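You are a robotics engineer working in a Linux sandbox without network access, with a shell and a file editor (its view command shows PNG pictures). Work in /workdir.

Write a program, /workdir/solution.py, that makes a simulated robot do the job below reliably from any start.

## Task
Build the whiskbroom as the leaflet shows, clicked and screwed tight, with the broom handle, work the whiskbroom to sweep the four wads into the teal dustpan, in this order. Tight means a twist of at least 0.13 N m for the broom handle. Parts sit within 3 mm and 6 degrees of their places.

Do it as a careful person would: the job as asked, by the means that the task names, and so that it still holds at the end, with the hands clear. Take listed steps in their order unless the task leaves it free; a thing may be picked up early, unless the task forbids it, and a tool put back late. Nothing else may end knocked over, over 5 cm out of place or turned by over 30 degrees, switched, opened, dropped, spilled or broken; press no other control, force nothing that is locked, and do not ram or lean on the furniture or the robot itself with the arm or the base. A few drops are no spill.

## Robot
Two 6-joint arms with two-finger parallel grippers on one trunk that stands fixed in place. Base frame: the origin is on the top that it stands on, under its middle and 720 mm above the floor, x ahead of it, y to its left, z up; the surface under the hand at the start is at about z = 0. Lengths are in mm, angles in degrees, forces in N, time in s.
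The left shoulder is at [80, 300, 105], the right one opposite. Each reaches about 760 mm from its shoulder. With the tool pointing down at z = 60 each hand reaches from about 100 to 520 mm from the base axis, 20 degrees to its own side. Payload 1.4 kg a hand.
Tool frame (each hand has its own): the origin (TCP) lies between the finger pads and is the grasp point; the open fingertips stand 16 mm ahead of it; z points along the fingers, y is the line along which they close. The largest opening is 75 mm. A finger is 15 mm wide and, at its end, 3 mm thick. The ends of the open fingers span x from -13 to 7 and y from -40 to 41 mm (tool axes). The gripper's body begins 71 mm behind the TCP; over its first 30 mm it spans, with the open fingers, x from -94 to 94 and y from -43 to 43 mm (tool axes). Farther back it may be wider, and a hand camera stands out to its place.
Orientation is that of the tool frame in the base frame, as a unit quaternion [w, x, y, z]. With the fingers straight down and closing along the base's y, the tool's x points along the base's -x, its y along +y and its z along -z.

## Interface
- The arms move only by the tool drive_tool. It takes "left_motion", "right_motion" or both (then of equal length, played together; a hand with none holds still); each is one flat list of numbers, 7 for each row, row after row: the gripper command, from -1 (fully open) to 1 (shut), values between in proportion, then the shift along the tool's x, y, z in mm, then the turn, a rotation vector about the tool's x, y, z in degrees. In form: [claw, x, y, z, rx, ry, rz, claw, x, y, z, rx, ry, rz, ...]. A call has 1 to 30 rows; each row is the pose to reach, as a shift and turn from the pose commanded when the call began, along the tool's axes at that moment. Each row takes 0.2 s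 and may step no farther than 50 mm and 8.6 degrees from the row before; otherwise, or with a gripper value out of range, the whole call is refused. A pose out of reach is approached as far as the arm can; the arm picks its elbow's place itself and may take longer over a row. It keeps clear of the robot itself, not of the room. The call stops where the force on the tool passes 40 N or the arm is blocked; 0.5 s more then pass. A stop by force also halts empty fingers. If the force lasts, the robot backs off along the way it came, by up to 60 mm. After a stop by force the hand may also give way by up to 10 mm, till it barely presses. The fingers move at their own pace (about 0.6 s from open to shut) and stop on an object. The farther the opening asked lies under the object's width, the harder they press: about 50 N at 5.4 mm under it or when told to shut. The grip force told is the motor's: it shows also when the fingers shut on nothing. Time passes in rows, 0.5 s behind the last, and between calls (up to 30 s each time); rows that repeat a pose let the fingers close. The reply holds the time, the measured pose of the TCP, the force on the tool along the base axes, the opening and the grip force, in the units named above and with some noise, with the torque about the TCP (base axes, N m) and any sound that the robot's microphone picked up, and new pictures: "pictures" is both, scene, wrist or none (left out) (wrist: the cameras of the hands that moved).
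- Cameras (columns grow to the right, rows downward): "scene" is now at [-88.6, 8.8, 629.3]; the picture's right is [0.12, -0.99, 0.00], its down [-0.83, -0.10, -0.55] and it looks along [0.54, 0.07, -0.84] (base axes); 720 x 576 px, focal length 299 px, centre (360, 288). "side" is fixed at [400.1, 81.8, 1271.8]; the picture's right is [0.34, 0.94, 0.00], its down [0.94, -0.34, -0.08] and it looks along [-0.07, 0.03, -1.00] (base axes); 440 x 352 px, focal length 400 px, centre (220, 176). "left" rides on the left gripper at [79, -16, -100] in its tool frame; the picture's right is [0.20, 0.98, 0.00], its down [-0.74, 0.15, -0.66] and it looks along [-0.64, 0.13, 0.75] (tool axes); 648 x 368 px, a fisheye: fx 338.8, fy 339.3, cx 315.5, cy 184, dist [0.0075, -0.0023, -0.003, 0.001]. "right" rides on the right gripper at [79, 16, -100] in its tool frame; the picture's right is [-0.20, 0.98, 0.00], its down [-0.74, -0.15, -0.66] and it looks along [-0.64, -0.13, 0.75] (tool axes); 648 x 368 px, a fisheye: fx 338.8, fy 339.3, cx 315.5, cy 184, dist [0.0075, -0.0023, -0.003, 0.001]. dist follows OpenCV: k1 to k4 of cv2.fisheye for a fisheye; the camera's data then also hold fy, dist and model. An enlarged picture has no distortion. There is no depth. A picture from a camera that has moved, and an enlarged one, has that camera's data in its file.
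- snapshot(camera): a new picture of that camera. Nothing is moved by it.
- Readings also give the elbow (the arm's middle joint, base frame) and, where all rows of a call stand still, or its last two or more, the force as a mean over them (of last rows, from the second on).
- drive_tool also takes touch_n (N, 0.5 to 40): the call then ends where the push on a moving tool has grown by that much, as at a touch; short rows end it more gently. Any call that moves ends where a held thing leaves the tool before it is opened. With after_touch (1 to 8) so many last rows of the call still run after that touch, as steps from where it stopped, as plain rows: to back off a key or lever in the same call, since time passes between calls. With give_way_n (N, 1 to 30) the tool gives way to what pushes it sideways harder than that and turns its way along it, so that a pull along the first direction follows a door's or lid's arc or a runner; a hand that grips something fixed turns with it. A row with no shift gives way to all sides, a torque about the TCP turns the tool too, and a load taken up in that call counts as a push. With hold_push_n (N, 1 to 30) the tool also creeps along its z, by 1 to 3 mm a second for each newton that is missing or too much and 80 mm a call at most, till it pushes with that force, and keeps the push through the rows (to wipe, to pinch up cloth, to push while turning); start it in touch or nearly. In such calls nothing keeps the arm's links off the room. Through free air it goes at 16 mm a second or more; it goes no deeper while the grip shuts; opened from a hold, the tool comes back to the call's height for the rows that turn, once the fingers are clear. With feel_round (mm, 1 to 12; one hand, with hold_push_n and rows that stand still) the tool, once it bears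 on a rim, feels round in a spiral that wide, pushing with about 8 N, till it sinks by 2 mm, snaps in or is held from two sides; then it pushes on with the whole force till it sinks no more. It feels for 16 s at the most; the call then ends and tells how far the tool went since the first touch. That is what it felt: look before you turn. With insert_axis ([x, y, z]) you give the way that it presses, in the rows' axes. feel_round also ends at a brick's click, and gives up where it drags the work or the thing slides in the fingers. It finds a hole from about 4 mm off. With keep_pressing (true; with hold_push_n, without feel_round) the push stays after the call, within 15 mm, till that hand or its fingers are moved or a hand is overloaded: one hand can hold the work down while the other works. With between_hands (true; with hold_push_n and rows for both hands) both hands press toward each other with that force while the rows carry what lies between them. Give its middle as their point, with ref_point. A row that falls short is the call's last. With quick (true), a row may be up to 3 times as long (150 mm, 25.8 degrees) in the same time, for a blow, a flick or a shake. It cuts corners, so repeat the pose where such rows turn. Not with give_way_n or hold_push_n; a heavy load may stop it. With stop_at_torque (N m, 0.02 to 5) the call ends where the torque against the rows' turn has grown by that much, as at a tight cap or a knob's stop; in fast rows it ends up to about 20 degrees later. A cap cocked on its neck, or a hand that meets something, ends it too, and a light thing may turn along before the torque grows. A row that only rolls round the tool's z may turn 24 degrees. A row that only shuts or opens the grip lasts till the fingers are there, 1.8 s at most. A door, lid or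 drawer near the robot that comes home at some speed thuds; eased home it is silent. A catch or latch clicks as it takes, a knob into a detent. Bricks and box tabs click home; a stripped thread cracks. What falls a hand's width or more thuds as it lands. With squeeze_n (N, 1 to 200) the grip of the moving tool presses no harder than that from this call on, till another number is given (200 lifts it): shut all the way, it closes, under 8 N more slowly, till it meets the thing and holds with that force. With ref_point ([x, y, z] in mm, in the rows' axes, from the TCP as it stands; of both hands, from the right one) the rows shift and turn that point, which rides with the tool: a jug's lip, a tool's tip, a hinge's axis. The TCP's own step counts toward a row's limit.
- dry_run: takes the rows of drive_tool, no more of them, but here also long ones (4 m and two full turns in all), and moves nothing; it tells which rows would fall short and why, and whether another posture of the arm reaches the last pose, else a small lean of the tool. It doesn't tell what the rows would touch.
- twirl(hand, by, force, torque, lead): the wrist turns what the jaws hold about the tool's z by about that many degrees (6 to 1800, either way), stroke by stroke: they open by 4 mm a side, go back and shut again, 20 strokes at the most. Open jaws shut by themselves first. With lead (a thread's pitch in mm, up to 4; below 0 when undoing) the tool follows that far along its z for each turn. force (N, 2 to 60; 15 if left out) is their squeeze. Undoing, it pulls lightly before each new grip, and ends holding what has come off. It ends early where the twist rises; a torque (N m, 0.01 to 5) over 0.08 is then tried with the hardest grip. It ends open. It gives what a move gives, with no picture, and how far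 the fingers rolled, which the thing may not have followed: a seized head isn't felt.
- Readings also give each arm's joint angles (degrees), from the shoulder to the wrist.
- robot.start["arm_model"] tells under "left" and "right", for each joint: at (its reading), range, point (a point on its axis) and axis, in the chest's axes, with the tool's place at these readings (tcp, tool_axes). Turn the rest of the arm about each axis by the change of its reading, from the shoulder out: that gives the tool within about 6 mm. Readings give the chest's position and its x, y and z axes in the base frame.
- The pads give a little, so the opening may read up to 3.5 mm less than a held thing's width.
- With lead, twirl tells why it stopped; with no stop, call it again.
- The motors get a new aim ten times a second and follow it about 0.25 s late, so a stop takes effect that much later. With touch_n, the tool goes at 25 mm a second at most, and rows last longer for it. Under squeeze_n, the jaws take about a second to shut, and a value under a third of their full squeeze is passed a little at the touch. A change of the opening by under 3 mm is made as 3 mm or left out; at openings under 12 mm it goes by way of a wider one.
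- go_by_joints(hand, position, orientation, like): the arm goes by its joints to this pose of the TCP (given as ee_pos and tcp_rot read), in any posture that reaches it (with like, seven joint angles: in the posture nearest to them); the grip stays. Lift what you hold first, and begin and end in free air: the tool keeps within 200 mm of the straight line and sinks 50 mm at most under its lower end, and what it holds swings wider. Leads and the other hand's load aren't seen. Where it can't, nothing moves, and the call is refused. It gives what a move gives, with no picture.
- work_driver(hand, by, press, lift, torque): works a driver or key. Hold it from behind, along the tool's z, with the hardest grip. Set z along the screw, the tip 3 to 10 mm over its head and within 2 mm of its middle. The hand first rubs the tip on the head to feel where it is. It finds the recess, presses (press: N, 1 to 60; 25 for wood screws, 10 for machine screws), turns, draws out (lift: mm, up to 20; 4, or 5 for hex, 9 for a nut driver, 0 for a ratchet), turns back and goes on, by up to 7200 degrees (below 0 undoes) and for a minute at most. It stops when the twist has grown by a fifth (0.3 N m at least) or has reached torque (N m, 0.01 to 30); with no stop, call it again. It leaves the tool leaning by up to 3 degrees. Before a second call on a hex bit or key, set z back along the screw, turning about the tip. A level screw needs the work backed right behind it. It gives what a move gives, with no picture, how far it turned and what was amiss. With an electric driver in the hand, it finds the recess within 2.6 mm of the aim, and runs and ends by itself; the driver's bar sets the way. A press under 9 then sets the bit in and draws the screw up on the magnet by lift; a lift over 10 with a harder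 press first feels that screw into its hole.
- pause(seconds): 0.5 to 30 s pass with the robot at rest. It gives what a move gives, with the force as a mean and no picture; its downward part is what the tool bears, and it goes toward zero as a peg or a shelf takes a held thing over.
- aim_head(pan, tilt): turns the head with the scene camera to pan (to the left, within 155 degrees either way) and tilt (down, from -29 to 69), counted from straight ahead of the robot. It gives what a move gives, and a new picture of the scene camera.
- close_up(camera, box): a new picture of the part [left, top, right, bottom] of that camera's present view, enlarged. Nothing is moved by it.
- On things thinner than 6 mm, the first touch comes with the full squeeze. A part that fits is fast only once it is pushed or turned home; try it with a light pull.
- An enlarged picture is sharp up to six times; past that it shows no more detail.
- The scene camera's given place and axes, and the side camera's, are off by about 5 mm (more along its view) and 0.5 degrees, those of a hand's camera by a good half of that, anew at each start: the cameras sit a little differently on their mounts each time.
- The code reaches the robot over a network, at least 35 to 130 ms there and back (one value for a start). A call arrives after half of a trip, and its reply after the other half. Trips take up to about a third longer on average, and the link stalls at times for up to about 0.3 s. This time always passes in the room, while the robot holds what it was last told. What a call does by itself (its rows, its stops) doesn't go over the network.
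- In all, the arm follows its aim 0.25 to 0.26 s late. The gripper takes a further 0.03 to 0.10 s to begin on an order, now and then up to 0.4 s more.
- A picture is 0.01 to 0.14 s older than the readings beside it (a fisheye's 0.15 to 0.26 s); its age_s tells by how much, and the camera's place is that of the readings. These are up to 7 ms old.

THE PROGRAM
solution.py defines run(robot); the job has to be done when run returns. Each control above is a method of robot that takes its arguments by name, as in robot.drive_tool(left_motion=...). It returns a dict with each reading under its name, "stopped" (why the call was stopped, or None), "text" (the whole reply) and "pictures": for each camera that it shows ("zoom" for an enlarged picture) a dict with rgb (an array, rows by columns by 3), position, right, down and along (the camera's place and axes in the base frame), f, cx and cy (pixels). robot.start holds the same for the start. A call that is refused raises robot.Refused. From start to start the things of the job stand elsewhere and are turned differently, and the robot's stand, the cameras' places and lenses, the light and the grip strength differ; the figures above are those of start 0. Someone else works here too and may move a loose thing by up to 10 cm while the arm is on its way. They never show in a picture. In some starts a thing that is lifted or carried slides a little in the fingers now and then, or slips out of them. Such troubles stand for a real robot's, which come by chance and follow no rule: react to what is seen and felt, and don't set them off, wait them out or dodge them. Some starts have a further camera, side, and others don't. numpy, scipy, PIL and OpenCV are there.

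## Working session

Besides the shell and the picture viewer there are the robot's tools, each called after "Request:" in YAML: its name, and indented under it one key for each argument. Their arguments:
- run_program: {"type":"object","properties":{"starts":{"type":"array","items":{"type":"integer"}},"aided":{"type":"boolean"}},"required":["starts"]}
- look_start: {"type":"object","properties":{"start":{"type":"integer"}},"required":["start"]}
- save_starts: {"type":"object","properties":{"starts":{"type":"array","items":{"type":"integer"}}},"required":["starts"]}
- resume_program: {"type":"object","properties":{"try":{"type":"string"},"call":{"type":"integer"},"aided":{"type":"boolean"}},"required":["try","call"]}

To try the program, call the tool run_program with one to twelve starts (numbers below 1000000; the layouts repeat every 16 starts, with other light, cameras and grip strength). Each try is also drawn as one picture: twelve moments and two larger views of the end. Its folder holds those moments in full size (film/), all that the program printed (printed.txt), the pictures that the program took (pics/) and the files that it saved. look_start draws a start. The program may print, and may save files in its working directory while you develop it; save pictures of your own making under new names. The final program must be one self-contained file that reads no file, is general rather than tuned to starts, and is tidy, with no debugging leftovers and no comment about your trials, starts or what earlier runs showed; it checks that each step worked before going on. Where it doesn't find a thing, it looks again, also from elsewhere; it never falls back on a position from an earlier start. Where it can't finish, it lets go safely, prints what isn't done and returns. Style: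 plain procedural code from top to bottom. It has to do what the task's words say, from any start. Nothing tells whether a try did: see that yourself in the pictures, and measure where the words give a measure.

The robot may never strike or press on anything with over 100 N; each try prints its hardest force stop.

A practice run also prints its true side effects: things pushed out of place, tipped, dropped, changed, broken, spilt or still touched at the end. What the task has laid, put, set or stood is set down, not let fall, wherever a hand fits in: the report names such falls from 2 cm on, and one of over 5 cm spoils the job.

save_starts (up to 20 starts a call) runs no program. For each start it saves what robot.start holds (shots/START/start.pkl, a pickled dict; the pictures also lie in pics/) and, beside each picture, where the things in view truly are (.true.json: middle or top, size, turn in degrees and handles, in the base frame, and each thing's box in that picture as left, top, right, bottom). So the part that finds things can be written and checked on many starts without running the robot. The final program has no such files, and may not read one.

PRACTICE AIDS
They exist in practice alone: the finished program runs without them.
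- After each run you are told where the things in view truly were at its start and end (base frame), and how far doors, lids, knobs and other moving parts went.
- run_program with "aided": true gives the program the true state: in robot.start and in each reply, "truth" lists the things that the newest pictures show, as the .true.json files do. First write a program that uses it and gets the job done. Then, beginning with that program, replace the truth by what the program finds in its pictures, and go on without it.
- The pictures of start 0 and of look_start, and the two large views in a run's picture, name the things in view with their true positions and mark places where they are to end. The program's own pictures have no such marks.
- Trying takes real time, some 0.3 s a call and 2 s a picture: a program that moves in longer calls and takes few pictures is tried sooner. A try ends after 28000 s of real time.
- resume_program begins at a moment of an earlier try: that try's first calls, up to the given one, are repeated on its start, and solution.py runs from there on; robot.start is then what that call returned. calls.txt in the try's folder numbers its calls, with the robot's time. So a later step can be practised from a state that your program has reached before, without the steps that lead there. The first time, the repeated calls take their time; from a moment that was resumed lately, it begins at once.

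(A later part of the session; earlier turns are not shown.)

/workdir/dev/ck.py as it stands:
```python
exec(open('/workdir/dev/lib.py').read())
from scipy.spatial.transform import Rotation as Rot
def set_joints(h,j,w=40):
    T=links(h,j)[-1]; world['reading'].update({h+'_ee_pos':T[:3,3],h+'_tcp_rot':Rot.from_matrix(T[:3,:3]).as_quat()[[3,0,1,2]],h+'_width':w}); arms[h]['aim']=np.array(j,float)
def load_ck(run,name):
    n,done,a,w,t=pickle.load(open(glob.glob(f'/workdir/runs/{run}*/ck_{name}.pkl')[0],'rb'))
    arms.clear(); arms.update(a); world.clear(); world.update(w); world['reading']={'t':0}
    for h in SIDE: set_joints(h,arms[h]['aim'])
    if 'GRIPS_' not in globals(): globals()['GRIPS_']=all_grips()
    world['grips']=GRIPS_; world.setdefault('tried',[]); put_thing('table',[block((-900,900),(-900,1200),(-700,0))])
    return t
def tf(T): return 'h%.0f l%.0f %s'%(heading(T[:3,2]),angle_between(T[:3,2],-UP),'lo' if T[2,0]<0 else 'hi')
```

```bash
cd /workdir && cat src/50_move.py src/55_grip.py
```

```text
# ---------------------------------------------------------------- keeping clear


def put_thing(name, shape, pose=np.eye(4)):
    """Note where a thing stands, so that the arms keep clear of it."""
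    world["things"][name] = {"shape": shape, "pose": pose, "planes": placed_planes(shape, pose)}


def put_part(name, pose):
    put_thing(name, PARTS[name]["shape"], pose)
    world["last seen"][name] = middle_of(name, pose)


def pose_of(name):
    return world["things"][name]["pose"]


def all_solids(but=()):
    return [planes for name, thing in world["things"].items() if name not in but for planes in thing["planes"]]


def skin(shape, spacing):
    """Points along all edges of a shape and across its faces."""
    points = []
    for body in shape:
        corners = body["corners"]
        for a, b, c in corners[ConvexHull(corners).simplices]:
            n = int(max(length(b - a), length(c - a), length(c - b)) / spacing * 1.5) + 1
            points += [a + ((b - a) * i + (c - a) * j) / n for i in range(n + 1) for j in range(n + 1 - i)]
    points = np.array(points)
    return np.vstack([body["corners"] for body in shape]
                     + [points[np.unique(np.floor(points / spacing), axis=0, return_index=True)[1]]])


def balls(points, radius):
    return np.c_[points, np.full(len(points), radius)]


FINGER_SKIN = skin(finger_shape(0, 1), 9)
HAND_BALLS = np.vstack([balls([(x, y, -77) for x in (-79, -55, -30, -8) for y in (-32, -11, 11, 32)], 14),
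                        balls([(-72, 0, -95)], 22), balls([(-44, 0, z) for z in (-105, -125, -145, -170)], 32)])
LINK_BALLS = ((0, balls([(0, 0, z) for z in (-80, -40, 0)], 55)),
              (1, balls([(0, 0, z) for z in range(0, 265, 44)], 48)),
              (2, np.vstack([balls([(-60, 0, z) for z in range(35, 246, 35)], 45), balls([(-35, 0, -5)], 70)])),
              (3, balls([(0, 0, 37)], 42)))


def robot_balls(hand, joints, width):
    """Balls that fill the arm, the gripper and what it holds; those of the arm's foot come first."""
    arm = arms[hand]
    poses = true_links(hand, joints)
    finger = FINGER_SKIN + (0, width / 2, 0)
    camera = carry(arm["mount"], (0, 0, -10))
    on_tool = np.vstack([balls([camera], 21), balls(np.linspace(camera, (-44, 0, -113), 7)[1:5], 11), HAND_BALLS,
                         balls(finger, 0), balls(finger * (1, -1, 1), 0), arm["load"]])
    return np.vstack([np.c_[carry(poses[link], group[:, :3]), group[:, 3]]
                      for link, group in LINK_BALLS + ((6, on_tool),)])


def clearance_test(hand, but=(), width=None):
    """A function that tells how far the arm stays from everything at given joint angles.

    The robot keeps the arm off itself by the joints' readings, so those count as well as the true angles.
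    """
    solids = all_solids(but)
    width = opening(hand) if width is None else width
    other = robot_balls(OTHER[hand], read_joints(OTHER[hand]), opening(OTHER[hand]))
    other = np.vstack([other[other[:, 3] > 0], other[other[:, 3] == 0][::12] + (0, 0, 0, 8)])
    foot, arm_count = 10, sum(len(group) for _, group in LINK_BALLS)

    def gap_between(a, b):
        return (cdist(a[:, :3], b[:, :3]) - a[:, 3:] - b[:, 3]).min()

    def gap_to_itself(own):
        camera = own[arm_count:arm_count + 1]
        return min(gap_between(camera, own[:foot]), gap_between(own[arm_count + 1:], own[:foot]) - 10,
                   gap_between(camera, own[foot:arm_count]) + 15)

    def clearance(joints):
        own = robot_balls(hand, joints, width)
        folded = gap_to_itself(own)
        if folded < 50:
            as_read = robot_balls(hand, joints - arms[hand]["calibration"][OFFSET], width)
            folded = min(folded, gap_to_itself(as_read) - 2)
        return min((gaps(solids, own[foot:, :3]) - own[foot:, 3]).min(), gap_between(own, other) - 35,
                   gap_between(own[:arm_count], other[:arm_count]) - 58, wrist_reach(joints) - 55, folded)

    return clearance


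# ---------------------------------------------------------------- moving

SHAKE = np.array([1, -0.8, -0.9, -1.8, 2, 2])
MOST_LEAD = np.array([0.7, 1.1, 1.2, 1.9, 1.6, 1.5])
CARRYING_SPEED = 0.6


def play(hand, aims, **options):
    """Send joint aims as rows, with more rows put in where a step would be too long."""
    arm = arms[hand]
    aims = [aim for a, b in zip([arm["aim"]] + aims, aims) for aim in np.linspace(a, b, int(stride(hand, a, b) / 1.06) + 2)[1:]]
    for first in range(0, len(aims), 30):
        back = inverse(links(hand, arm["aim"])[-1])
        rows = []
        for aim in aims[first:first + 30]:
            step = back @ links(hand, aim)[-1]
            rows += [arm["claw"], *step[:3, 3], *turn_vector(step)]
            note_aim(hand, aim)
        reply = call("drive_tool", **{hand + "_motion": [float(x) for x in rows]}, pictures="none", **options)
        why = reply["stopped"] or next((key for key in reply if "out of reach" in key), None)
        if why:
            arm["aim"], arm["astray"] = read_joints(hand), True
            raise Trouble(f"the {hand} arm did not get through: {why}")


def anchor(hand):
    """After a stop, make the robot's aim agree again with the one that rows are counted from."""
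    arm = arms[hand]
    if arm.pop("astray", False):
        pose = links(hand, arm["aim"])[-1]
        vector = np.radians(turn_vector(pose))
        call("go_by_joints", hand=hand, position=pose[:3, 3].tolist(), like=list(world["reading"][hand + "_joint angles"]),
             orientation=[math.cos(length(vector) / 2), *(unit(vector) * math.sin(length(vector) / 2)).tolist()])


def stride(hand, a, b):
    """How many rows at full speed lie between two sets of joint angles."""
    change = change_between(links(hand, a)[-1], links(hand, b)[-1])
    return max(length(change[:3]) / 44, length(change[3:]) / 7.6, np.abs(a - b).max() / 9)


def timed(hand, corners, speed, clearance=None):
    """Joint aims, one for each row, that ease along a path at a share of the full speed.

    The wrist trails the other joints, so the arm slows down where it passes close to things.
    """
    fine = [corners[0]]
    for a, b in zip(corners, corners[1:]):
        fine += list(np.linspace(a, b, int(np.abs(a - b).max() / 3) + 2)[1:])
    rooms = np.array([clearance(joints) if clearance else np.inf for joints in fine])
    speeds = np.clip((minimum_filter1d(rooms, 3) - 5) / 32, 0.22, speed)
    way = np.cumsum([0] + [(stride(hand, a, b) + 1e-9) / share for a, b, share in zip(fine, fine[1:], speeds)])
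    for count in range(1, 1000):
        steps = np.minimum(1, 0.4 * np.minimum(np.arange(count) + 1, count - np.arange(count) - 0.3))
        if steps.sum() >= way[-1]:
            break
    marks = np.cumsum(steps) / steps.sum() * way[-1]
    return list(np.array([np.interp(marks, way, column) for column in np.array(fine).T]).T)


def find_path(hand, goal, margin):
    """Corners of a path to the goal's joint angles that keeps a margin except near its ends, or None."""
    clearance = clearance_test(hand)
    ends = (read_joints(hand), goal)
    end_gaps = [clearance(end) - 1.5 for end in ends]

    def is_clear(a, b):
        way, part = max(length((b - a) * JOINT_LEVER), 1), 0.0
        while True:
            joints = a + (b - a) * min(part, 1)
            gap = clearance(joints)
            if gap < min(margin, *(end_gap + 0.04 * length((joints - end) * JOINT_LEVER)
                                   for end, end_gap in zip(ends, end_gaps))):
                return False
            if part >= 1:
                return True
            part += max(0.8 * gap, 8) / way

    if end_gaps[1] < -2:
        return None
    if is_clear(*ends):
        return list(ends)
    chance = np.random.default_rng(0)
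    trees = [[[end]] for end in ends]
    for attempt in range(700):
        tree, other = trees[attempt % 2], trees[1 - attempt % 2]
        path = tree[chance.integers(len(tree))]
        step = chance.normal(size=6) * chance.uniform(1, 12) * (1, 1, 1, 1, 1.5, 2.5)
        via = path[-1] + step + chance.uniform(-12, 0) * np.array([0, 1, 0, chance.uniform(-1, 0.5), 0, 0])
        via = np.clip(via, JOINT_RANGE[:, 0] + 2.5, JOINT_RANGE[:, 1] - 2.5)
        if joint_room(via) < 2 or not is_clear(path[-1], via):
            continue
        tree.append(path + [via])
        nearest = min(other, key=lambda path: length((path[-1] - via) * JOINT_LEVER))
        for meeting in (nearest, other[chance.integers(len(other))]):
            if is_clear(via, meeting[-1]):
                corners = (tree[-1] + meeting[::-1])[::1 - 2 * (attempt % 2)]
                short = [0]
                while short[-1] < len(corners) - 1:
                    short.append(next(i for i in range(len(corners) - 1, short[-1], -1)
                                      if i == short[-1] + 1 or is_clear(corners[short[-1]], corners[i])))
                return [corners[i] for i in short]
    return None


def travel(hand, goal):
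    """Take the arm through free air to the goal's joint angles."""
    corners = find_path(hand, goal, world["margin"]) or find_path(hand, goal, world["margin"] / 3)
    if corners is None:
        raise Trouble(f"the {hand} arm found no clear way")
    arms[hand]["watching"] = False
    speed = CARRYING_SPEED if "held" in arms[hand] else 1.0
    play(hand, timed(hand, [arms[hand]["aim"]] + corners[1:], speed, clearance_test(hand)) + [goal])
    anchor(hand)


def joints_along(hand, poses):
    joints = [joints_for(hand, pose, spare=0.8) for pose in poses]
    if any(step is None for step in joints):
        raise Trouble(f"the {hand} arm does not reach that far")
    return joints


def aims_along(hand, poses):
    """The joint aims that hold the tool at poses against the weight of what it carries."""
    return np.array([joints - load_torques(hand, links(hand, joints)) / STIFFNESS for joints in joints_along(hand, poses)])


def poses_between(a, b, step):
    change = change_between(a, b)
    count = int(max(length(change[:3]) / step, length(change[3:]) / min(6, step))) + 1
    return [nudged(a, change * (i + 1) / count) for i in range(count)]


def follow(hand, poses, leads=0):
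    """Lead the tool through poses, one for each row, pulling each joint ahead by its friction."""
    joints, aims = read_joints(hand), aims_along(hand, poses)
    steps = np.diff(aims, axis=0, prepend=[joints - load_torques(hand, links(hand, joints)) / STIFFNESS])
    play(hand, list(aims + FRICTION_LAG * np.clip(steps / 0.06, -1, 1) + leads))


def glide(hand, goal, step=8.0):
    """Move the tool in a straight line, by about step mm a row."""
    follow(hand, poses_between(tool_now(hand), goal, step))


def shortfall(hand, pose):
    """By how much each joint falls short of bringing the tool to a pose."""
    return joints_along(hand, [pose])[0] - arms[hand]["calibration"][PLAY] * arm_state(hand)[2] - read_joints(hand)


def come_in(hand, start, goal, lead, shake=0):
    """Go back to a pose and come from there to the goal, with a lead on each joint.

    Friction leaves the same error each time, and more surely so if all joints are
    shaken loose first. Gives the lead that would have made up for the error.
    """
    far, near = aims_along(hand, [start, goal]) + lead
    loose = far + SHAKE
    play(hand, [far] + [loose, loose, far, far] * shake + [(far + near) / 2, near, near])
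    return lead + shortfall(hand, goal)


def settle(hand, start, goal, point, within, shake=0, tries=4, lead=None):
    """Come in from where the tool is to a goal, again and again until a point that rides with it is in place.

    Height counts less than the place seen from above. Gives the joints' lead.
    """
    far, near = joints_along(hand, [start, goal])
    if lead is None:
        lead = FRICTION_LAG * np.clip((near - far) / 0.3, -1, 1) + (0 if shake else 0.75 * shortfall(hand, start))
    for attempt in range(tries):
        better = come_in(hand, start, goal, lead, shake)
        now = tool_now(hand)
        miss = length((carry(now, point) - carry(goal, point)) * (1, 1, 0.5))
        if max(miss, length(change_between(now, goal)[3:]) / 1.3) < within * (1 + attempt / 8) or attempt == tries - 1:
            return lead
        lead = np.clip(lead + (better - lead) * (1 if attempt == 0 else 0.6), -MOST_LEAD, MOST_LEAD)


def set_jaws(hand, width, squeeze=200):
    """Open or shut the fingers with the arm at rest."""
    arms[hand]["claw"] = float(np.clip(1 - width / 37.5, -1, 1))
    play(hand, [arms[hand]["aim"]], squeeze_n=squeeze)


def hold(hand, name, pose):
    """Note that a part, which is now at this pose, rides in the hand."""
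    world["things"].pop(name, None)
    in_tool = inverse(tool_now(hand)) @ pose
    arms[hand]["held"] = name, in_tool
    arms[hand]["load"] = balls(carry(in_tool, skin(PARTS[name]["shape"], 9)), 0)


def held_pose(hand):
    return tool_now(hand) @ arms[hand]["held"][1]


def note_release(hand, pose):
    """Note that the held part is no longer in the hand but at a pose."""
    put_part(arms[hand].pop("held")[0], pose)
    arms[hand]["load"] = np.zeros((0, 4))
    arms[hand].pop("best score", None)


def let_go(hand, width, pose):
    note_release(hand, pose)
    set_jaws(hand, width)


# ---------------------------------------------------------------- looking


def go_to_look(hand, target, radius, distance, toward=None, slack=25.0, but=(), apart=(), sights=()):
    """Bring the hand's camera to a clear view of a ball round the target.

    toward is the wanted direction of the view, apart lists directions to keep away from,
    and sights are points that matter more than the rest.
    """
    arm = arms[hand]
    target = np.asarray(target, float)
    mount = camera_mount(hand, arm["calibration"])
    clearance = clearance_test(hand)
    screens = all_solids(UNSEEN + tuple(but)) + sum(hand_solids(OTHER[hand]).values(), [])
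    here = read_joints(hand)
    chance = np.random.default_rng(len(arm["fixes"]))
    probes = target + np.vstack([circle(0.7 * radius, 0, 12), circle(0.35 * radius, 0, 6), (0, 0, 0)])
    probes = np.vstack([probes, *list(sights) * 3])
    sideways = max(0.05, 0.7 - radius / distance)
    options = []
    for attempt in range(2500):
        if len(options) >= 30 or (attempt > 1000 and options):
            break
        wanted = -UP if toward is None else unit(toward)
        direction = unit(wanted + chance.normal(size=3) * np.radians(slack) * 0.6 * (1 + attempt / 1500))
        far = distance * chance.uniform(0.9, 1.2 + attempt / 2500)
        in_camera = unit([chance.uniform(-sideways, sideways), chance.uniform(-0.5, -0.2), 1])
        camera = frame(target - far * direction, direction, chance.normal(size=3)) @ inverse(frame((0, 0, 0), in_camera, (1, 0, 0)))
        joints = joints_for(hand, camera @ inverse(mount), spare=3)
        if joints is None or any(angle_between(direction, other) < 30 for other in apart):
            continue
        if clearance(joints) < world["margin"] + 3:
            continue
        fingers = placed_planes(gripper_shape(opening(hand)), camera @ inverse(mount))
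        covered = hidden(screens + fingers, camera[:3, 3], probes).mean()
        options.append((angle_between(direction, wanted) / slack + 3 * far / distance + 8 * covered
                        + np.abs(joints - here).max() / 90, attempt, joints))
    for _, _, joints in sorted(options)[:4]:
        if find_path(hand, joints, world["margin"]) is not None:
            travel(hand, joints)
            return rest(hand)
    raise NoView(f"the {hand} camera found no place to look from")


def rest(hand):
    """Wait until the arm has stopped swinging."""
    for _ in range(3):
        before = read_pose(hand)
        call("pause", seconds=0.5)
        if length(change_between(before, read_pose(hand)) * (1, 1, 1, 3, 3, 3)) < 0.8:
            break


# ---------------------------------------------------------------- choosing a grip


def hand_balls(width):
    finger = FINGER_SKIN + (0, width / 2, 0)
    return np.vstack([HAND_BALLS, balls(finger, 0), balls(finger * (1, -1, 1), 0)])


def grips(name, twins, firm, weak=(), axis=np.eye(4)):
    """The ways to hold a part, firm ones and such as only carry it, and the turns that leave it looking the same.

    Each kind is the height on the axis that is gripped, how far along the pads that is,
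    the width there, the headings from which it may be taken, and a cost.
    """
    solids = placed_planes(PARTS[name]["shape"], np.eye(4))
    options = []
    for kind in [*firm, *weak]:
        height, depth, width, headings, cost = kind
        around = hand_balls(width + 3)
        for toward in headings:
            for lean in range(-132, 133, 3):
                tool = axis @ leaning((0, 0, height), toward, lean) @ shift(0, 0, -depth)
                if (gaps(solids, carry(tool, around[:, :3])) - 1.2 * around[:, 3]).min() > 0:
                    options.append((tool, width, cost + abs(lean) / 40, kind in weak))
    return {**dict(zip(("tools", "widths", "costs", "weak"), map(np.array, zip(*options)))), "twins": np.array(twins)}


def all_grips():
    half, round_ = [np.eye(4), turn_z(180)], [turn_z(yaw) for yaw in range(0, 360, 10)]

    def flipped(height):
        return round_ + [shift(0, 0, height) @ turn_x(180) @ twin for twin in round_]

    sides = ((24.4, [0]), (18, [90]))
    tuft = grips(TUFTS[0], half, [(92, depth, *side, cost) for side in sides for depth, cost in ((9, 0), (12, 2))],
                 [(60, 11, 21, [0], 4)])
    return {"shoulder": grips("shoulder", half, [(34, 6, 30, [90], 0)], [(68, depth, 10, range(0, 180, 15), cost) for depth, cost in ((7, 3), (11.5, 6))]),
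            "collar": grips("collar", flipped(12), [(10.6, 9, 29, [0], 0), (6, 9, 29, [0], 0), (8, 12, 29, [0], 2)]),
            "handle": grips("handle", round_, [(48, 6, 21, [0], 0), (48, 10, 21, [0], 2)]),
            "sleeve": grips("sleeve", flipped(47), [(24, 6, 25.5, [0], 0), (38, 6, 25.5, [0], 0.5), (24, 10, 25.5, [0], 2)]),
            "cap": grips("cap", half, [(10.6, 9, 25, range(0, 180, 10), 0), (6, 10, 25, range(0, 180, 10), 0)]),
            "broom": grips("broom", half, [(170, 6, 21, range(-10, 11, 5), 0)]),
            "dustpan": grips("dustpan", half[:1], [(way, 6, 26, range(0, 360, 10), way / 20) for way in (22, 40, 60)], axis=PAN_HANDLE),
            **{name: tuft for name in TUFTS}}


FLOORS = ("table", "mat", "holders")
SPARE_WIDTH = 15


def backed(tool, way=35):
    """The pose from which the tool comes to a grip."""
    return shift(way * unit(UP - tool[:3, 2])) @ tool


def station(pose, *moves, weak=0.0, steepest=180):
    """A place for a part, with the motions that the hand must be able to make with it there.

    weak is what a weak grip costs there, and steepest the lean beyond which the tool pushes badly.
    """
    return {"pose": pose, "moves": moves or (shift(0, 0, 40),), "weak": weak, "steepest": steepest}


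def hopeful_costs(hand, name, place):
    """What each grip on each twin of the part costs at a station, as far as reach and the ground tell."""
    ways = world["grips"][name]
    tools = place["pose"] @ ways["twins"][:, None] @ ways["tools"]
    joints = rough_joints(hand, tools)
    room = ease(joints)
    ok = room > 2.5
    for move in place["moves"]:
        room[ok] = np.minimum(room[ok], ease(rough_joints(hand, move @ tools[ok])))
        ok = room > 2.5
    half = np.broadcast_to(ways["widths"], ok.shape)[ok][:, None, None] / 2 + SPARE_WIDTH / 2
    corners = np.array([(x, side * y, z, 0, side) for side in (-1, 1) for x, y, z in ((6.5, 3, 15.5), (-6.5, 3, 15.5), (-94, 25, -51))]
                       + [(*carry(camera_mount(hand, arms[hand]["calibration"]), (0, 0, -10)), 21, 0)])
    points = corners[:, :3] + half * np.outer(corners[:, 4], (0, 1, 0))
    points = points @ tools[ok][:, :3, :3].transpose(0, 2, 1) + tools[ok][:, None, :3, 3]
    floors = [planes for floor in FLOORS for planes in world["things"][floor]["planes"]]
    heights = gaps(floors, points.reshape(-1, 3)).reshape(-1, len(corners)) - corners[:, 3]
    costs = np.full(ok.shape, np.inf)
    costs[ok] = np.where(heights.min(1) > 0, 2 / (heights.min(1).clip(0) + 0.5) + 20 / room[ok] + 12 / (heights[:, 2:].min(1, initial=99, where=corners[2:, 2] < 0).clip(0) + 2)
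                         + 10 * np.abs(tools[ok][:, 2, 1]) + np.abs(joints[ok][:, 4] - 90) / 30, np.inf)
    leans = np.degrees(np.arccos(-tools[..., 2, 2].clip(-1, 1)))
    for tool in place.get("tried", ()):
        costs += 3 * (np.abs(tools - tool) < (0.3, 0.3, 0.3, 15)).all((-2, -1))
    return costs + np.where(ways["weak"], place["weak"], 0) + (leans - place["steepest"]).clip(0) / 5


def crowding(hand, name, place, tool, width):
    """What it costs that other things are near when the tool grips the part at a station."""
    clearance = clearance_test(hand, (name,) + FLOORS[:2], width + SPARE_WIDTH)
    gap = 10.0
    for pose in [tool, backed(tool), backed(tool, 15)] + [move @ tool for move in place["moves"]]:
        joints = joints_for(hand, pose)
        gap = min(gap, -1 if joints is None else clearance(joints))
        if gap < 1:
            return np.inf
    return 10 / gap - 1


def spare_stations(name):
    """Free places where a part can be put down to be taken in another way."""
    part = PARTS[name]
    spots = [] if name == "dustpan" else [(-125, -40, MAT_TOP), (-125, 50, MAT_TOP)]
    if name == "broom":
        spots = [(x, y, MAT_TOP * (y < 300)) for x, y in ((-125, -10), (-150, -10), (-125, -60), (-200, 500))]
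    points = skin(part["shape"], 12)
    others = all_solids((name,) + FLOORS)
    places = []
    for rest in part["rests"]:
        upright = rest[2, 2] > 0.99
        if upright and name in TUFTS + ["broom"]:
            continue
        round_ = upright and len(world["grips"][name]["twins"]) > 2
        for spot in spots + [(x, y, HOLDER_TOP) for x, y in HOLDERS[:1] if upright and name == "cap"]:
            for yaw in range(0, 1 if round_ else 180 if upright else 360, 10 if upright else 30):
                pose = shift(spot) @ turn_z(yaw) @ rest
                if gaps(others, carry(pose, points)).min() > 15:
                    places.append(station(pose))
    return places


def plan_move(hand, name, here, goal):
    """Choose how to take a part and where to bring it: to the goal, or to where it can be taken better.

    Gives the tool's pose for the grip, the width gripped, the part's new pose, whether that is the goal,
    and the cost of the whole way.
    """
    ways = world["grips"][name]
    places = [here, goal]
    costs = np.array([hopeful_costs(hand, name, place) for place in places]) + ways["costs"] / 2
    best, checked, spares = costs.min(1), set(), None
    for _ in range(3000):
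        to_go, take_up = [best[1]], []
        for _ in range(3 * (len(places) > 2)):
            take_up.append(best[2:] + to_go[-1])
            to_go.append((best[2:] + take_up[-1].min(1)[:, None]).min(0) + 8)
        totals = best[0] + np.array(to_go)
        if totals.min() > 22 and spares is None:
            spares = spare_stations(name)
            places += spares
            costs = np.array([*costs, *(hopeful_costs(hand, name, place) + ways["costs"] / 2 for place in spares)])
            best = costs.min(1)
            continue
        if totals.min() == np.inf:
            break
        regrips, grip = np.unravel_index(totals.argmin(), totals.shape)
        chain = [(0, grip)]
        for later in take_up[:regrips][::-1]:
            via = (best[2:, grip] + later.min(1)).argmin()
            chain += [(via + 2, grip), (via + 2, later[via].argmin())]
            grip = chain[-1][1]
        chain = [(i, costs[i, :, grip].argmin(), grip) for i, grip in chain + [(1, grip)]]
        tools = [places[i]["pose"] @ ways["twins"][twin] @ ways["tools"][grip] for i, twin, grip in chain]
        if checked.issuperset(chain):
            return tools[0], ways["widths"][chain[0][2]], tools[1] @ inverse(tools[0]) @ here["pose"], regrips == 0, totals.min()
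        for (i, twin, grip), tool in zip(chain, tools):
            if (i, twin, grip) not in checked:
                checked.add((i, twin, grip))
                costs[i, twin, grip] += crowding(hand, name, places[i], tool, ways["widths"][grip])
                best[i, grip] = costs[i, :, grip].min()
    raise Trouble(f"the {hand} hand found no way to take the {name}")


def lifting_station(name):
    """The station where a part is now; grips that were tried there before cost more."""
    return {**station(pose_of(name), shift(0, 0, 100 if name == "broom" else 45)), "tried": world["tried"]}


def effort(hand, name, goal):
    """What it would cost a hand to bring a part to its station; infinite if it cannot."""
    try:
        return plan_move(hand, name, lifting_station(name), goal)[-1]
    except Trouble:
        return np.inf
```

```bash
cd /workdir && cat src/70_fetch.py
```

```text
# ---------------------------------------------------------------- fetching parts


def study_from_here(hand, target, radius):
    """A picture of a place; a wide one from the same spot tells where exactly the camera is."""
    view, wide = take_picture(hand, target, radius), take_picture(hand)
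    if fix_on_kit(wide):
        view["camera"] = wide["camera"]
    return view


def study(hand, target, radius, distance, toward=None, **options):
    go_to_look(hand, target, radius, distance, toward, **options)
    return study_from_here(hand, target, radius)


def direction_of(view, target):
    return unit(target - view["camera"][:3, 3])


def inspect(hand, name):
    """Look closely at a part from two sides, or more if it fits badly; tells whether it is near where it was last seen."""
    radius, views, fit = PARTS[name]["radius"], [], 0
    for side in (-45, 45, 0, 100, -100):
        middle = middle_of(name, pose_of(name))
        toward = carry(turn_z(heading(middle - true_links(hand, PARKED[hand])[0][:3, 3]) + side), (1, 0, -1))
        try:
            views.append(study(hand, middle, radius + 20, 130 + 1.3 * radius, toward, but=[name],
                               apart=[direction_of(view, middle) for view in views]))
        except NoView:
            continue
        if len(views) > 1:
            pose, fit = best_pose(name, views, middle, [world["things"].pop(name)["pose"]])
            if fit < 0.45:
                return False
            put_part(name, pose)
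            if len(views) == 4 or fit > 0.66 and length(middle_of(name, pose) - middle) < 15:
                break
    if fit < 0.5:
        del world["things"][name]
    return fit >= 0.5


def search(name):
    """Find a part anew, first near where it was last seen and then all over the table."""
    world["things"].pop(name, None)
    world["in holder"].discard(name)
    last = world["last seen"][name]
    areas = [(x, y) for x in (-200, 0) for y in (-350, -120, 120, 350)]
    areas.sort(key=lambda area: length(area - last[:2]))
    for centre, radius in [(last[:2], 140), (last[:2], 250)] + [(area, 180) for area in areas]:
        hand = "left" if centre[1] > 0 else "right"
        park(OTHER[hand])
        put_thing("parts' space", [drum((radius, 0), (radius, 80))], shift(*centre, 0))
        world["searches"] += 1
        views = []
        for around in (-110, 0, 110):
            toward = carry(turn_z(around + wrap(37 * world["searches"], 90)), (0.45, 0, -1))
            try:
                views.append(study(hand, (*centre, 12), radius, 170 + 0.6 * radius, toward, slack=15))
            except NoView:
                continue
        del world["things"]["parts' space"]
        if len(views) > 1:
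            find_parts([name], views, centre, radius)
        if name in world["things"]:
            return
    raise Trouble(f"the {name} was not found")


def last_look(hand, name):
    """The small motion that brings a part from where it was seen to where it shows now; None if it is gone."""
    pose = pose_of(name)
    middle = middle_of(name, pose)
    views = [take_picture(hand, middle, PARTS[name]["radius"] + 15)]
    doubt = np.array([1.5, 1.5, 0.7, 0.2, 0.2, 1])
    motion, share = fit_edges(views, {name: pose}, shift(middle), doubt, 3)
    moved = climb(name, patches(name, views, middle), pose, [0, 1])[1]
    other, other_share = fit_edges(views, {name: moved}, shift(middle), doubt, 3)
    if other_share > share + 0.17:
        motion, share = other @ moved @ inverse(pose), other_share
    return motion if share > 0.25 and length(carry(motion, middle) - middle) < 6 else None


def take(hand, name, tool, width):
    """Close the fingers on a part at a pose of the tool, after a last look at it."""
    world["tried"].append(tool)
    set_jaws(hand, width + SPARE_WIDTH)
    travel(hand, joints_along(hand, [backed(tool)])[0])
    rest(hand)
    arms[hand]["taken from"] = [] if name in world["in holder"] else [pose_of(name)]
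    world["in holder"].discard(name)
    motion = last_look(hand, name)
    if motion is None:
        raise Trouble(f"the {name} is not where it was seen")
    pose, tool = motion @ pose_of(name), motion @ tool
    glide(hand, backed(tool, 8), 6)
    settle(hand, backed(tool, 8), tool, np.zeros(3), 1.2)
    set_jaws(hand, 0)
    gripped = opening(hand)
    if abs(gripped - width + 1) > (7 if name == "dustpan" else 4):
        set_jaws(hand, width + SPARE_WIDTH)
        glide(hand, backed(tool))
        raise Trouble(f"the fingers missed the {name}: they shut to {gripped} mm")
    arms[hand]["gripped"], arms[hand]["troubles"] = gripped, 0
    off_middle = carry(inverse(tool_now(hand)), tool[:3, 3])[1]
    hold(hand, name, shift(-off_middle * tool[:3, 1]) @ pose)


def tool_for(hand, pose):
    """The tool's pose that brings the held part to a pose."""
    return pose @ inverse(arms[hand]["held"][1])


def release(hand, pose):
    """Open the fingers on a part that rests at a pose and take the hand away."""
    name, tool = held(hand)[0], tool_now(hand)
    let_go(hand, opening(hand) + SPARE_WIDTH, pose)
    on_stick = name in ("handle", "sleeve", "cap", "broom") and pose[2, 2] > 0.9 and tool[2, 3] > 150
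    glide(hand, tool @ shift(0, 0, -35) if on_stick else backed(tool), 6)


def set_down(hand, pose):
    """Stand the held part at a pose and take the hand away."""
    travel(hand, joints_along(hand, [shift(0, 0, 18) @ tool_for(hand, pose)])[0])
    rest(hand)
    check_hold(hand, [take_picture(hand, middle_of(*held(hand)), PARTS[held(hand)[0]]["radius"] + 10)])
    tool = tool_for(hand, pose)
    glide(hand, shift(0, 0, 5) @ tool, 4)
    glide(hand, shift(0, 0, -0.7) @ tool, 1.5)
    release(hand, pose)


def put_aside(hand):
    """Set the held part down at a free place or where it was taken from, tipped up a little if the grip needs that."""
    name = held(hand)[0]
    near_floor, in_air = clearance_test(hand, FLOORS), clearance_test(hand)
    around = hand_balls(opening(hand) + SPARE_WIDTH)
    floors = [planes for floor in FLOORS for planes in world["things"][floor]["planes"]]
    rests = [place["pose"] @ twin for place in spare_stations(name) for twin in world["grips"][name]["twins"]]
    for tip, pose in [(0, pose) for pose in rests + arms[hand]["taken from"]] + [(tip, pose) for tip in (12, 24, 36) for pose in rests]:
        if tip:
            axis = unit(np.cross(UP, tool_for(hand, pose)[:3, 2]))
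            middle = shift(middle_of(name, pose))
            pose = middle @ turn(tip * axis) @ inverse(middle) @ pose
            pose = shift(0, 0, -height_over_ground(name, pose)) @ pose
        tool = tool_for(hand, pose)
        if (gaps(floors, carry(tool, around[:, :3])) - around[:, 3]).min() > -0.5:
            joints = [joints_for(hand, step, 3) for step in (tool, shift(0, 0, 18) @ tool, backed(tool))]
            if all(step is not None for step in joints) and min(near_floor(joints[0]), in_air(joints[1])) > 5:
                return set_down(hand, pose)
    raise Trouble(f"no place was found to put the {name} down")


def held(hand):
    return arms[hand]["held"][0], held_pose(hand)


def check_hold(hand, views):
    """Measure how the part sits in the fingers; if it fits badly where it was, try where it may have slid."""
    name, pose = held(hand)
    tool = tool_now(hand)

    def fit(start):
        motion, share = fit_edges(views, {name: start}, tool, np.array([3, 1, 3, 1, 5, 1.0]), 5)
        return (share + colour_match(name, views, motion @ start)) / 2, motion @ start

    score, fitted = fit(pose)
    if length(fitted[:3, 3] - pose[:3, 3]) > 2.5:
        score, fitted = fit(fitted)
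    if score < 0.95 * arms[hand].get("best score", 1):
        slides = [shift(x, 0, z) @ turn_y(tip) for x in (-7, 0, 7) for z in (-3, 4, 11) for tip in range(-20, 21, 4)]
        small = patches(name, views, middle_of(name, pose))
        seeds = sorted((tool @ slide @ inverse(tool) @ pose for slide in slides), key=lambda seed: -colour_score(name, small, seed))
        other_score, other = max((fit(seed) for seed in seeds[:8]), key=lambda result: result[0])
        if other_score > score + 0.06:
            score, fitted = fit(other)
    arms[hand]["best score"] = max(score, arms[hand].get("best score", 0))
    hold(hand, name, fitted)
    return score


def choose_hand(name, goal):
    """The nearer hand, unless the other one does better; a hand that watches the slots stays there if it can."""
    near = "left" if middle_of(name, pose_of(name))[1] > 0 else "right"
    far, easy = OTHER[near], 7.5 if name in TUFTS else 1000
    if name in TUFTS and arms[far]["watching"] and effort(near, name, goal) < easy:
        return near
    park(far)
    near_effort = effort(near, name, goal)
    if near_effort < easy:
        return near
    park(near)
    if effort(far, name, goal) < near_effort:
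        return far
    if near_effort < np.inf:
        return near
    if name not in world["in holder"]:
        del world["things"][name]
    raise Trouble(f"neither hand found a way to take the {name}")


def fetch(hand, name, goal):
    """Take a part so that it can be brought to its station."""
    for _ in range(4):
        if name not in world["in holder"] and not inspect(hand, name):
            raise Trouble(f"the {name} is not where it was seen")
        here = lifting_station(name)
        tool, width, pose, at_goal, _ = plan_move(hand, name, here, goal)
        if at_goal:
            put_part(name, pose_of(name) @ inverse(pose) @ goal["pose"])
        take(hand, name, tool, width)
        glide(hand, here["moves"][0] @ tool_now(hand), 6)
        if at_goal:
            return
        set_down(hand, pose)
    raise Trouble(f"the {name} could not be taken the right way")


# ---------------------------------------------------------------- fitting parts


def post_watcher(hand, joint, radius):
    """Bring the other hand's camera to where it sees the work from the side and is out of the way."""
    name, tool = held(hand)[0], tool_now(hand)
    staying = hand == "left" and name in TUFTS
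    body = carry(tool, block((-120, 120), (-65, 65), (-200, -20))["corners"])
    put_thing("work space", [block((-250, 60), (-140, 140), (0, 330)) if staying else drum((60, 0), (60, 330)),
                             solid(np.vstack([body, body - (JOINTS[name][1] + 10) * UP]))])
    across = heading(tool[:3, 2]) + 90 * SIDE[hand]
    sight = carry(turn_z(across if hand == "left" else min(across, -35)), (1, 0, -0.35))
    try:
        study(OTHER[hand], joint, radius, 260 if staying else 210, sight, slack=15, but=world["built"])
    finally:
        del world["things"]["work space"]
    arms[OTHER[hand]]["watching"] = True


def look_at_broom(hand, point, radius):
    """A picture of the broom round a point; it corrects the arm's idea of where the broom stands."""
    view = take_picture(hand, point, radius)
    built = {name: pose_of(name) for name in world["built"]}
    motion, view["share"] = fit_edges([view], built, shift(point), np.array([1.5, 1.5, 1.5, 0.4, 0.4, 0.4]), 3)
    if view["share"] > 0.25:
        view["camera"] = inverse(motion) @ view["camera"]
        arms[hand]["calibration"][:3] -= carry(motion, point) - point
    return view


def watch_joint(hand, joint, radius):
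    """Measure with both cameras where the held part is over the broom."""
    views = [look_at_broom(side, joint, radius) for side in (hand, OTHER[hand])]
    check_hold(hand, views)
    name, pose = held(hand)
    if name == "cap":
        hold(hand, name, fit_edges(views, {name: pose}, pose, np.array([0.2, 0.2, 0.2, 0.2, 0.2, 10]), 1.5)[0] @ pose)


def bearing(hand, tool, point, force):
    """The joint aims with which the tool, touching at a pose, bears straight down at a point."""
    joints = joints_along(hand, [shift(0, 0, -0.12 * force) @ tool])[0]
    return np.clip(joints + lead_for(hand, joints, point, -force * UP), JOINT_RANGE[:, 0] + 1, JOINT_RANGE[:, 1] - 1)


def push(hand, tool, point, force):
    """Bear down on a point and ease off again; tells whether something snapped home."""
    shares = (0, 0.25, 0.5, 0.75, 0.9, 1, 1, 1, 1, 0.6, 0.3, 0)
    play(hand, [bearing(hand, tool, point, force * share) for share in shares])
    return "snap" in world["heard"] or "click" in world["heard"]


def lower(hand, pose, way, lead, step):
    """Take the held part straight down from a pose, with the joints' lead that brought it there."""
    depths = np.r_[np.linspace(0, way, int(abs(way) / step) + 2)[1:], way]
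    play(hand, list(aims_along(hand, [tool_for(hand, shift(0, 0, -depth) @ pose) for depth in depths]) + lead))


def enter(hand, seat, entry, radius, least):
    """Bring the held part's underside onto what takes it, by least mm or more, and give the joints' lead.

    entry is the way from their first meeting to the seat. A tuft is lined up above its neighbours' heads.
    After a miss, the aim makes up for the side to which the part drifted.
    """
    name = arms[hand]["held"][0]
    rim = shift(0, 0, entry) @ seat
    hover = 16 if name in TUFTS else 2.5
    travel(hand, joints_along(hand, [tool_for(hand, shift(0, 0, hover + 8) @ rim)])[0])
    look = carry(rim, (0, 0, radius / 3))
    if not arms[OTHER[hand]]["watching"]:
        post_watcher(hand, look, radius)
    rest(hand)
    watch_joint(hand, look, radius)
    glide(hand, tool_for(hand, shift(0, 0, hover + 6.5) @ rim), 4)
    lead, aside, within = None, np.zeros(2), 1.2 if name in TUFTS + ["shoulder"] else 0.7
    for attempt in range(7):
        over = shift(*aside, hover) @ rim
        lead = settle(hand, tool_for(hand, shift(0, 0, 6.5) @ over), tool_for(hand, over), arms[hand]["held"][1][:3, 3],
                      0.5, shake=1, lead=lead)
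        watch_joint(hand, look, radius)
        off = change_between(over, held_pose(hand))
        if length(off[:2]) < within + 0.1 * attempt and abs(off[5]) < 2.5 + attempt:
            lower(hand, over, hover + 6.5, lead, 2)
            if name in TUFTS:
                watch_joint(hand, look, radius)
            off = change_between(rim, held_pose(hand))
            if off[2] < -least and length(off[:2]) < 3.5:
                return lead
            aside = np.clip(aside - 0.5 * off[:2], -within, within)
            lower(hand, held_pose(hand), off[2] - hover - 6.5, lead, 4)
    raise Trouble(f"the {name} did not go on")


# ---------------------------------------------------------------- building the broom

# For each part: the height of its seat, the way that it goes in to get there, how far it must go
# in without a push, the size of the view on the joint, and the pushes with which it snaps home.
JOINTS = {**{name: (16.7, 84.3, 4, 60, (17, 24, 30)) for name in TUFTS},
          "shoulder": (101, 12.7, 4, 90, (20, 26, 32)),
          "collar": (155, 22, 4, 35, ()),
          "handle": (167.5, 9.5, 3.3, 45, ()),
          "sleeve": (227.3, 55.2, 3.5, 45, ()),
          "cap": (274.7, 7.8, 2, 30, (12, 17, 24))}
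SLOT_OF = dict(zip(TUFTS, (2, 1, 0, 3, 4, 5)))
ORDER = TUFTS + ["shoulder", "collar", "handle", "sleeve", "cap"]
TUFT_DROP = 18
LEAST_TWIST = 0.17


def holder_of(name):
    return next((hand for hand in SIDE if arms[hand].get("held", [None])[0] == name), None)


def seat_of(name):
    return shift(0, SLOTS[SLOT_OF[name]] if name in TUFTS else 0, JOINTS[name][0])


def seat_station(name):
    if name in TUFTS:
        return station(shift(0, 0, TUFT_DROP) @ seat_of(name), shift(0, 0, 92), weak=np.inf)
    above = shift(0, 0, JOINTS[name][1] + 11)
    turns = {"handle": [turn_z(-30), turn_z(-60), turn_z(-90)], "cap": [turn_z(-7) @ above, turn_z(7) @ above]}
    return station(seat_of(name), above, *turns.get(name, ()), weak=3, steepest=60 if name == "cap" else 180)


def put_on(name):
    """Fetch a part and let it down on the broom as far as it goes without a push."""
    height, entry, least, radius, _ = JOINTS[name]
    if holder_of(name) is None:
        if name not in world["things"]:
            search(name)
        world["hand"] = choose_hand(name, seat_station(name))
        fetch(world["hand"], name, seat_station(name))
    hand, seat = world["hand"], seat_of(name)
    lead = enter(hand, seat, entry, radius, least)
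    world["heard"], world["grip"] = "", shift(0, 0, -height) @ tool_for(hand, seat)
    if name != "handle":
        lower(hand, shift(0, 0, entry - 6.5) @ seat, entry - 6.5 - TUFT_DROP * (name in TUFTS), lead, 5 if name in TUFTS else 3)
    world["put on"] = name


def height_seen(hand, name, pose, radius):
    """How high a part that is about at a pose on the broom truly sits, or None if it is not there."""
    view = look_at_broom(hand, pose[:3, 3] + 2.5 * UP if name == "handle" else middle_of(name, pose), radius)
    motion, share = fit_edges([view], {name: pose}, pose, np.array([0.3, 0.3, 3, 0.5, 0.5, 0.01]), 2.5)
    return (motion @ pose)[2, 3] if share > 0.3 else None


def check_seat(hand, name, seat, within):
    """Make sure by looking that a part that has been let go sits on its seat; else it is to be fetched anew."""
    radius = JOINTS[name][3]
    seen = height_seen(OTHER[hand], name, seat, radius) if arms[OTHER[hand]]["watching"] else None
    for side in (-1, 1):
        if seen is None or abs(seen - seat[2, 3]) > within:
            go_to_look(hand, middle_of(name, seat), radius, 170, (1, 0.5 * side, -0.6), but=[name])
            seen = height_seen(hand, name, seat, radius)
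    if seen is None or abs(seen - seat[2, 3]) > within:
        world["put on"] = None
        raise Trouble(f"the {name} does not sit home")


def press_tuft(hand, name, seat):
    """Let a tuft go in its slot and press it home with the shut fingertips."""
    if holder_of(name):
        let_go(hand, opening(hand) + 10, seat)
        glide(hand, shift(0, 0, 15) @ tool_now(hand), 6)
    if hand == "right":
        park("left")
    set_jaws(hand, 0)
    head, tip = carry(seat, (0, 0, 97)), np.array([5, 0, 15.5])
    clearance, options = clearance_test(hand, [name]), []
    for toward in range(-90, 91, 15):
        for lean in range(12, 50, 6):
            top = leaning(head, toward, lean) @ shift(-tip)
            joints = joints_for(hand, shift(0, 0, 22) @ top, 3)
            if joints is not None and clearance(joints) > 8:
                room = joint_room(joints + lead_for(hand, joints, head, -24 * UP))
                options.append((np.abs(joints - read_joints(hand)).max() / 25 + lean / 15 + max(0, 3 - room), toward, top))
    if not options:
        raise Trouble(f"the {hand} hand found no way to press the {name}")
    top = min(options, key=lambda option: option[0])[2]
    for _ in range(2):
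        travel(hand, joints_along(hand, [shift(0, 0, 22) @ top])[0])
        glide(hand, shift(0, 0, 10) @ top, 5)
        settle(hand, shift(0, 0, 10) @ top, shift(0, 0, 3) @ top, tip, 1.5)
        snapped = any(push(hand, top, head, force) for force in JOINTS[name][4])
        glide(hand, shift(0, 0, 30) @ top, 6)
        if snapped:
            return
    check_seat(hand, name, seat, 0.6)


def snap_on(hand, name, seat):
    """Push a part home until it clicks; a weak grip is first changed for a firm one."""
    if holder_of(name) and arms[hand]["gripped"] < 15:
        release(hand, shift(0, 0, max(0, held_pose(hand)[2, 3] - seat[2, 3])) @ seat)
    if not holder_of(name):
        park(OTHER[hand])
        here = station(pose_of(name), shift(0, 0, JOINTS[name][1] + 11), weak=np.inf, steepest=55)
        take(hand, name, *plan_move(hand, name, here, here)[:2])
    if not any(push(hand, tool_for(hand, seat), seat[:3, 3], force) for force in JOINTS[name][4]):
        world["put on"] = None
        raise Trouble(f"the {name} did not click")
    release(hand, seat)


def slide_on(hand, name, seat):
    """Bring a loose fit to rest on its seat."""
    if holder_of(name):
        push(hand, tool_for(hand, seat), seat[:3, 3], 6)
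        release(hand, seat)
    check_seat(hand, name, seat, 2.5)


def stroke_ends(hand, grip):
    """The angles round the stud between which the hand can carry its grip with room to spare."""
    clearance = clearance_test(hand, ("shoulder", "collar", "handle"), 41)

    def farthest(angles):
        for angle, beyond in zip(angles, angles[1:]):
            joints = joints_for(hand, turn_z(beyond) @ grip)
            if joints is None or ease(joints) < 7 or clearance(joints) < 8:
                return angle
        return angles[-1]

    return max(farthest(range(-45, 45, 5)), -25), min(farthest(range(-45, -135, -5)), -65)


def screw_on(hand, name, seat):
    """Turn the handle down its stud, stroke by stroke with the whole hand going round it, until it is tight."""
    park(OTHER[hand])
    grip = world["grip"]
    if holder_of(name):
        height = held_pose(hand)[2, 3]
        note_release(hand, held_pose(hand))
    else:
        height = pose_of(name)[2, 3]
        set_jaws(hand, 39)
        travel(hand, joints_along(hand, [shift(0, 0, height) @ grip @ shift(0, 0, -35)])[0])
        glide(hand, shift(0, 0, height) @ grip, 5)
        set_jaws(hand, 0, 40)
    begin_at, end_at = stroke_ends(hand, shift(0, 0, height) @ grip)
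    angle, twists, tight, unseen = 0, world.setdefault("twists", []), 0, 0
    for _ in range(2400 // (begin_at - end_at)):
        angles = np.r_[np.linspace(angle, end_at, (angle - end_at) // 4 + 2), end_at]
        poses = [shift(0, 0, height + (a - angle) * 1.5 / 360) @ turn_z(a) @ grip for a in angles]
        follow(hand, poses, np.array([bearing(hand, pose, height * UP, 3.5) - joints_for(hand, pose, 0.8) for pose in poses]))
        twists.append(world["reading"][hand + "_moment"][2])
        set_jaws(hand, 39)
        seen = height_seen(hand, name, shift(0, 0, max(height - 0.4, seat[2, 3])), 28)
        height, unseen = (height, unseen + 1) if seen is None else (seen, 0)
        put_part(name, shift(0, 0, height))
        tight += twists[-1] > np.percentile(twists, 30) + LEAST_TWIST and height < seat[2, 3] + 2
        angle = begin_at if tight < 2 else (begin_at + end_at) // 2
        angles = np.r_[np.linspace(end_at, angle, (angle - end_at) // 7 + 2), angle]
        follow(hand, [shift(0, 0, height) @ turn_z(a) @ grip for a in angles])
        if tight == 2 or unseen == 2:
            break
        set_jaws(hand, 0, 40)
    set_jaws(hand, 39)
    glide(hand, tool_now(hand) @ shift(0, 0, -35), 6)
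    if tight < 2:
        if not inspect(hand, name) or length(pose_of(name)[:2, 3]) > 10:
            world["put on"] = None
        raise Trouble("the handle did not get tight")
    put_part(name, seat)


def add_part(name):
    """Fetch a part, put it on the broom and make it fast."""
    if world["put on"] != name:
        put_on(name)
    fasten = press_tuft if name in TUFTS else screw_on if name == "handle" else snap_on if JOINTS[name][4] else slide_on
    fasten(world["hand"], name, seat_of(name))
    world["built"].append(name)
```

```bash
cd /workdir && cat dev/ed.py && cat dev/o5.py && cat dev/q3.py
```

```text
def edit(p,*pairs):
    p='/workdir/src/'+p; s=open(p).read()
    for a,b in zip(pairs[::2],pairs[1::2]):
        assert a in s,(p,a); s=s.replace(a,b)
    open(p,'w').write(s)
def between(p,a,b,new):
    p='/workdir/src/'+p; s=open(p).read(); i=s.index(a); j=s.index(b,i) if b else len(s); open(p,'w').write(s[:i]+new+s[j:])
exec(open('dev/ck.py').read())
load_ck('039_start178','broom'); G=inverse(arms['left']['held'][1]); print(tf(G))
for w in eval(sys.argv[1]):
  put_part('green wad',pose_of('dustpan')@shift(*w,0)); o=''
  for seed in range(6):
    places=wad_places(); chance=np.random.default_rng(seed)
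    m,h=random_strokes(places,12000,chance); left,ends=push_wads(m,h,places); hope=np.flatnonzero(left<work_left(places).sum())
    world['tried']=[0]*seed; S=plan_stroke(G); o+=' %d/%d/%s'%(np.isfinite(left).sum(),len(hope),'-' if S is None else 'ok')
    if seed==0 and 'v' in sys.argv:
        P=broom_poses(m[hope],h[hope]); cl=clearance_test("left", WADS + ["table", "mat"])
        for i,p in list(zip(hope,P))[:25]:
            tw=max(world['grips']['broom']['twins'],key=lambda t:joint_room(rough_joints('left',p@t@G)).min()); J=[joints_for('left',q@tw@G) for q in p[::2]]
            print(m[i,[0,-1]].round(),np.degrees(h[i,[0,-1]]).round(),left[i].round(2),'z',p[:,2,3].max().round(),'reach',joint_room(rough_joints('left',p@tw@G)).min().round(),'clear',min([cl(j) for j in J if j is not None],default=np.nan).__round__(1))
  print(w,o)
exec(open('dev/q2.py').read().split("if __name__")[0])
spare_stations=lambda name:[station(shift(0,0,900))]
SLOT_OF = dict(zip(TUFTS, (2,1,0,3,4,5))); ORDER=TUFTS
for s in eval(sys.argv[1]):
  for seed in (1,2):
    tuft_layout(s,seed+10*s*(seed>0)); out=[]
    for name in ORDER[:6]:
        for hand in ('left','right') if name in TUFTS[:3] else ('left',):
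            try:
                tool,w,pose,at,c=plan_move(hand,name,station(pose_of(name),shift(0,0,45)),seat_station(name)); out.append(f"{name[-1]}{hand[0]} {tf(tool)} {c:.0f}")
            except Trouble as e: out.append(f'{name[-1]}{hand[0]} ---')
        put_part(name,shift(0,SLOTS[SLOT_OF[name]],16.7))
    print(s,seed,'|'.join(out),flush=True)
```

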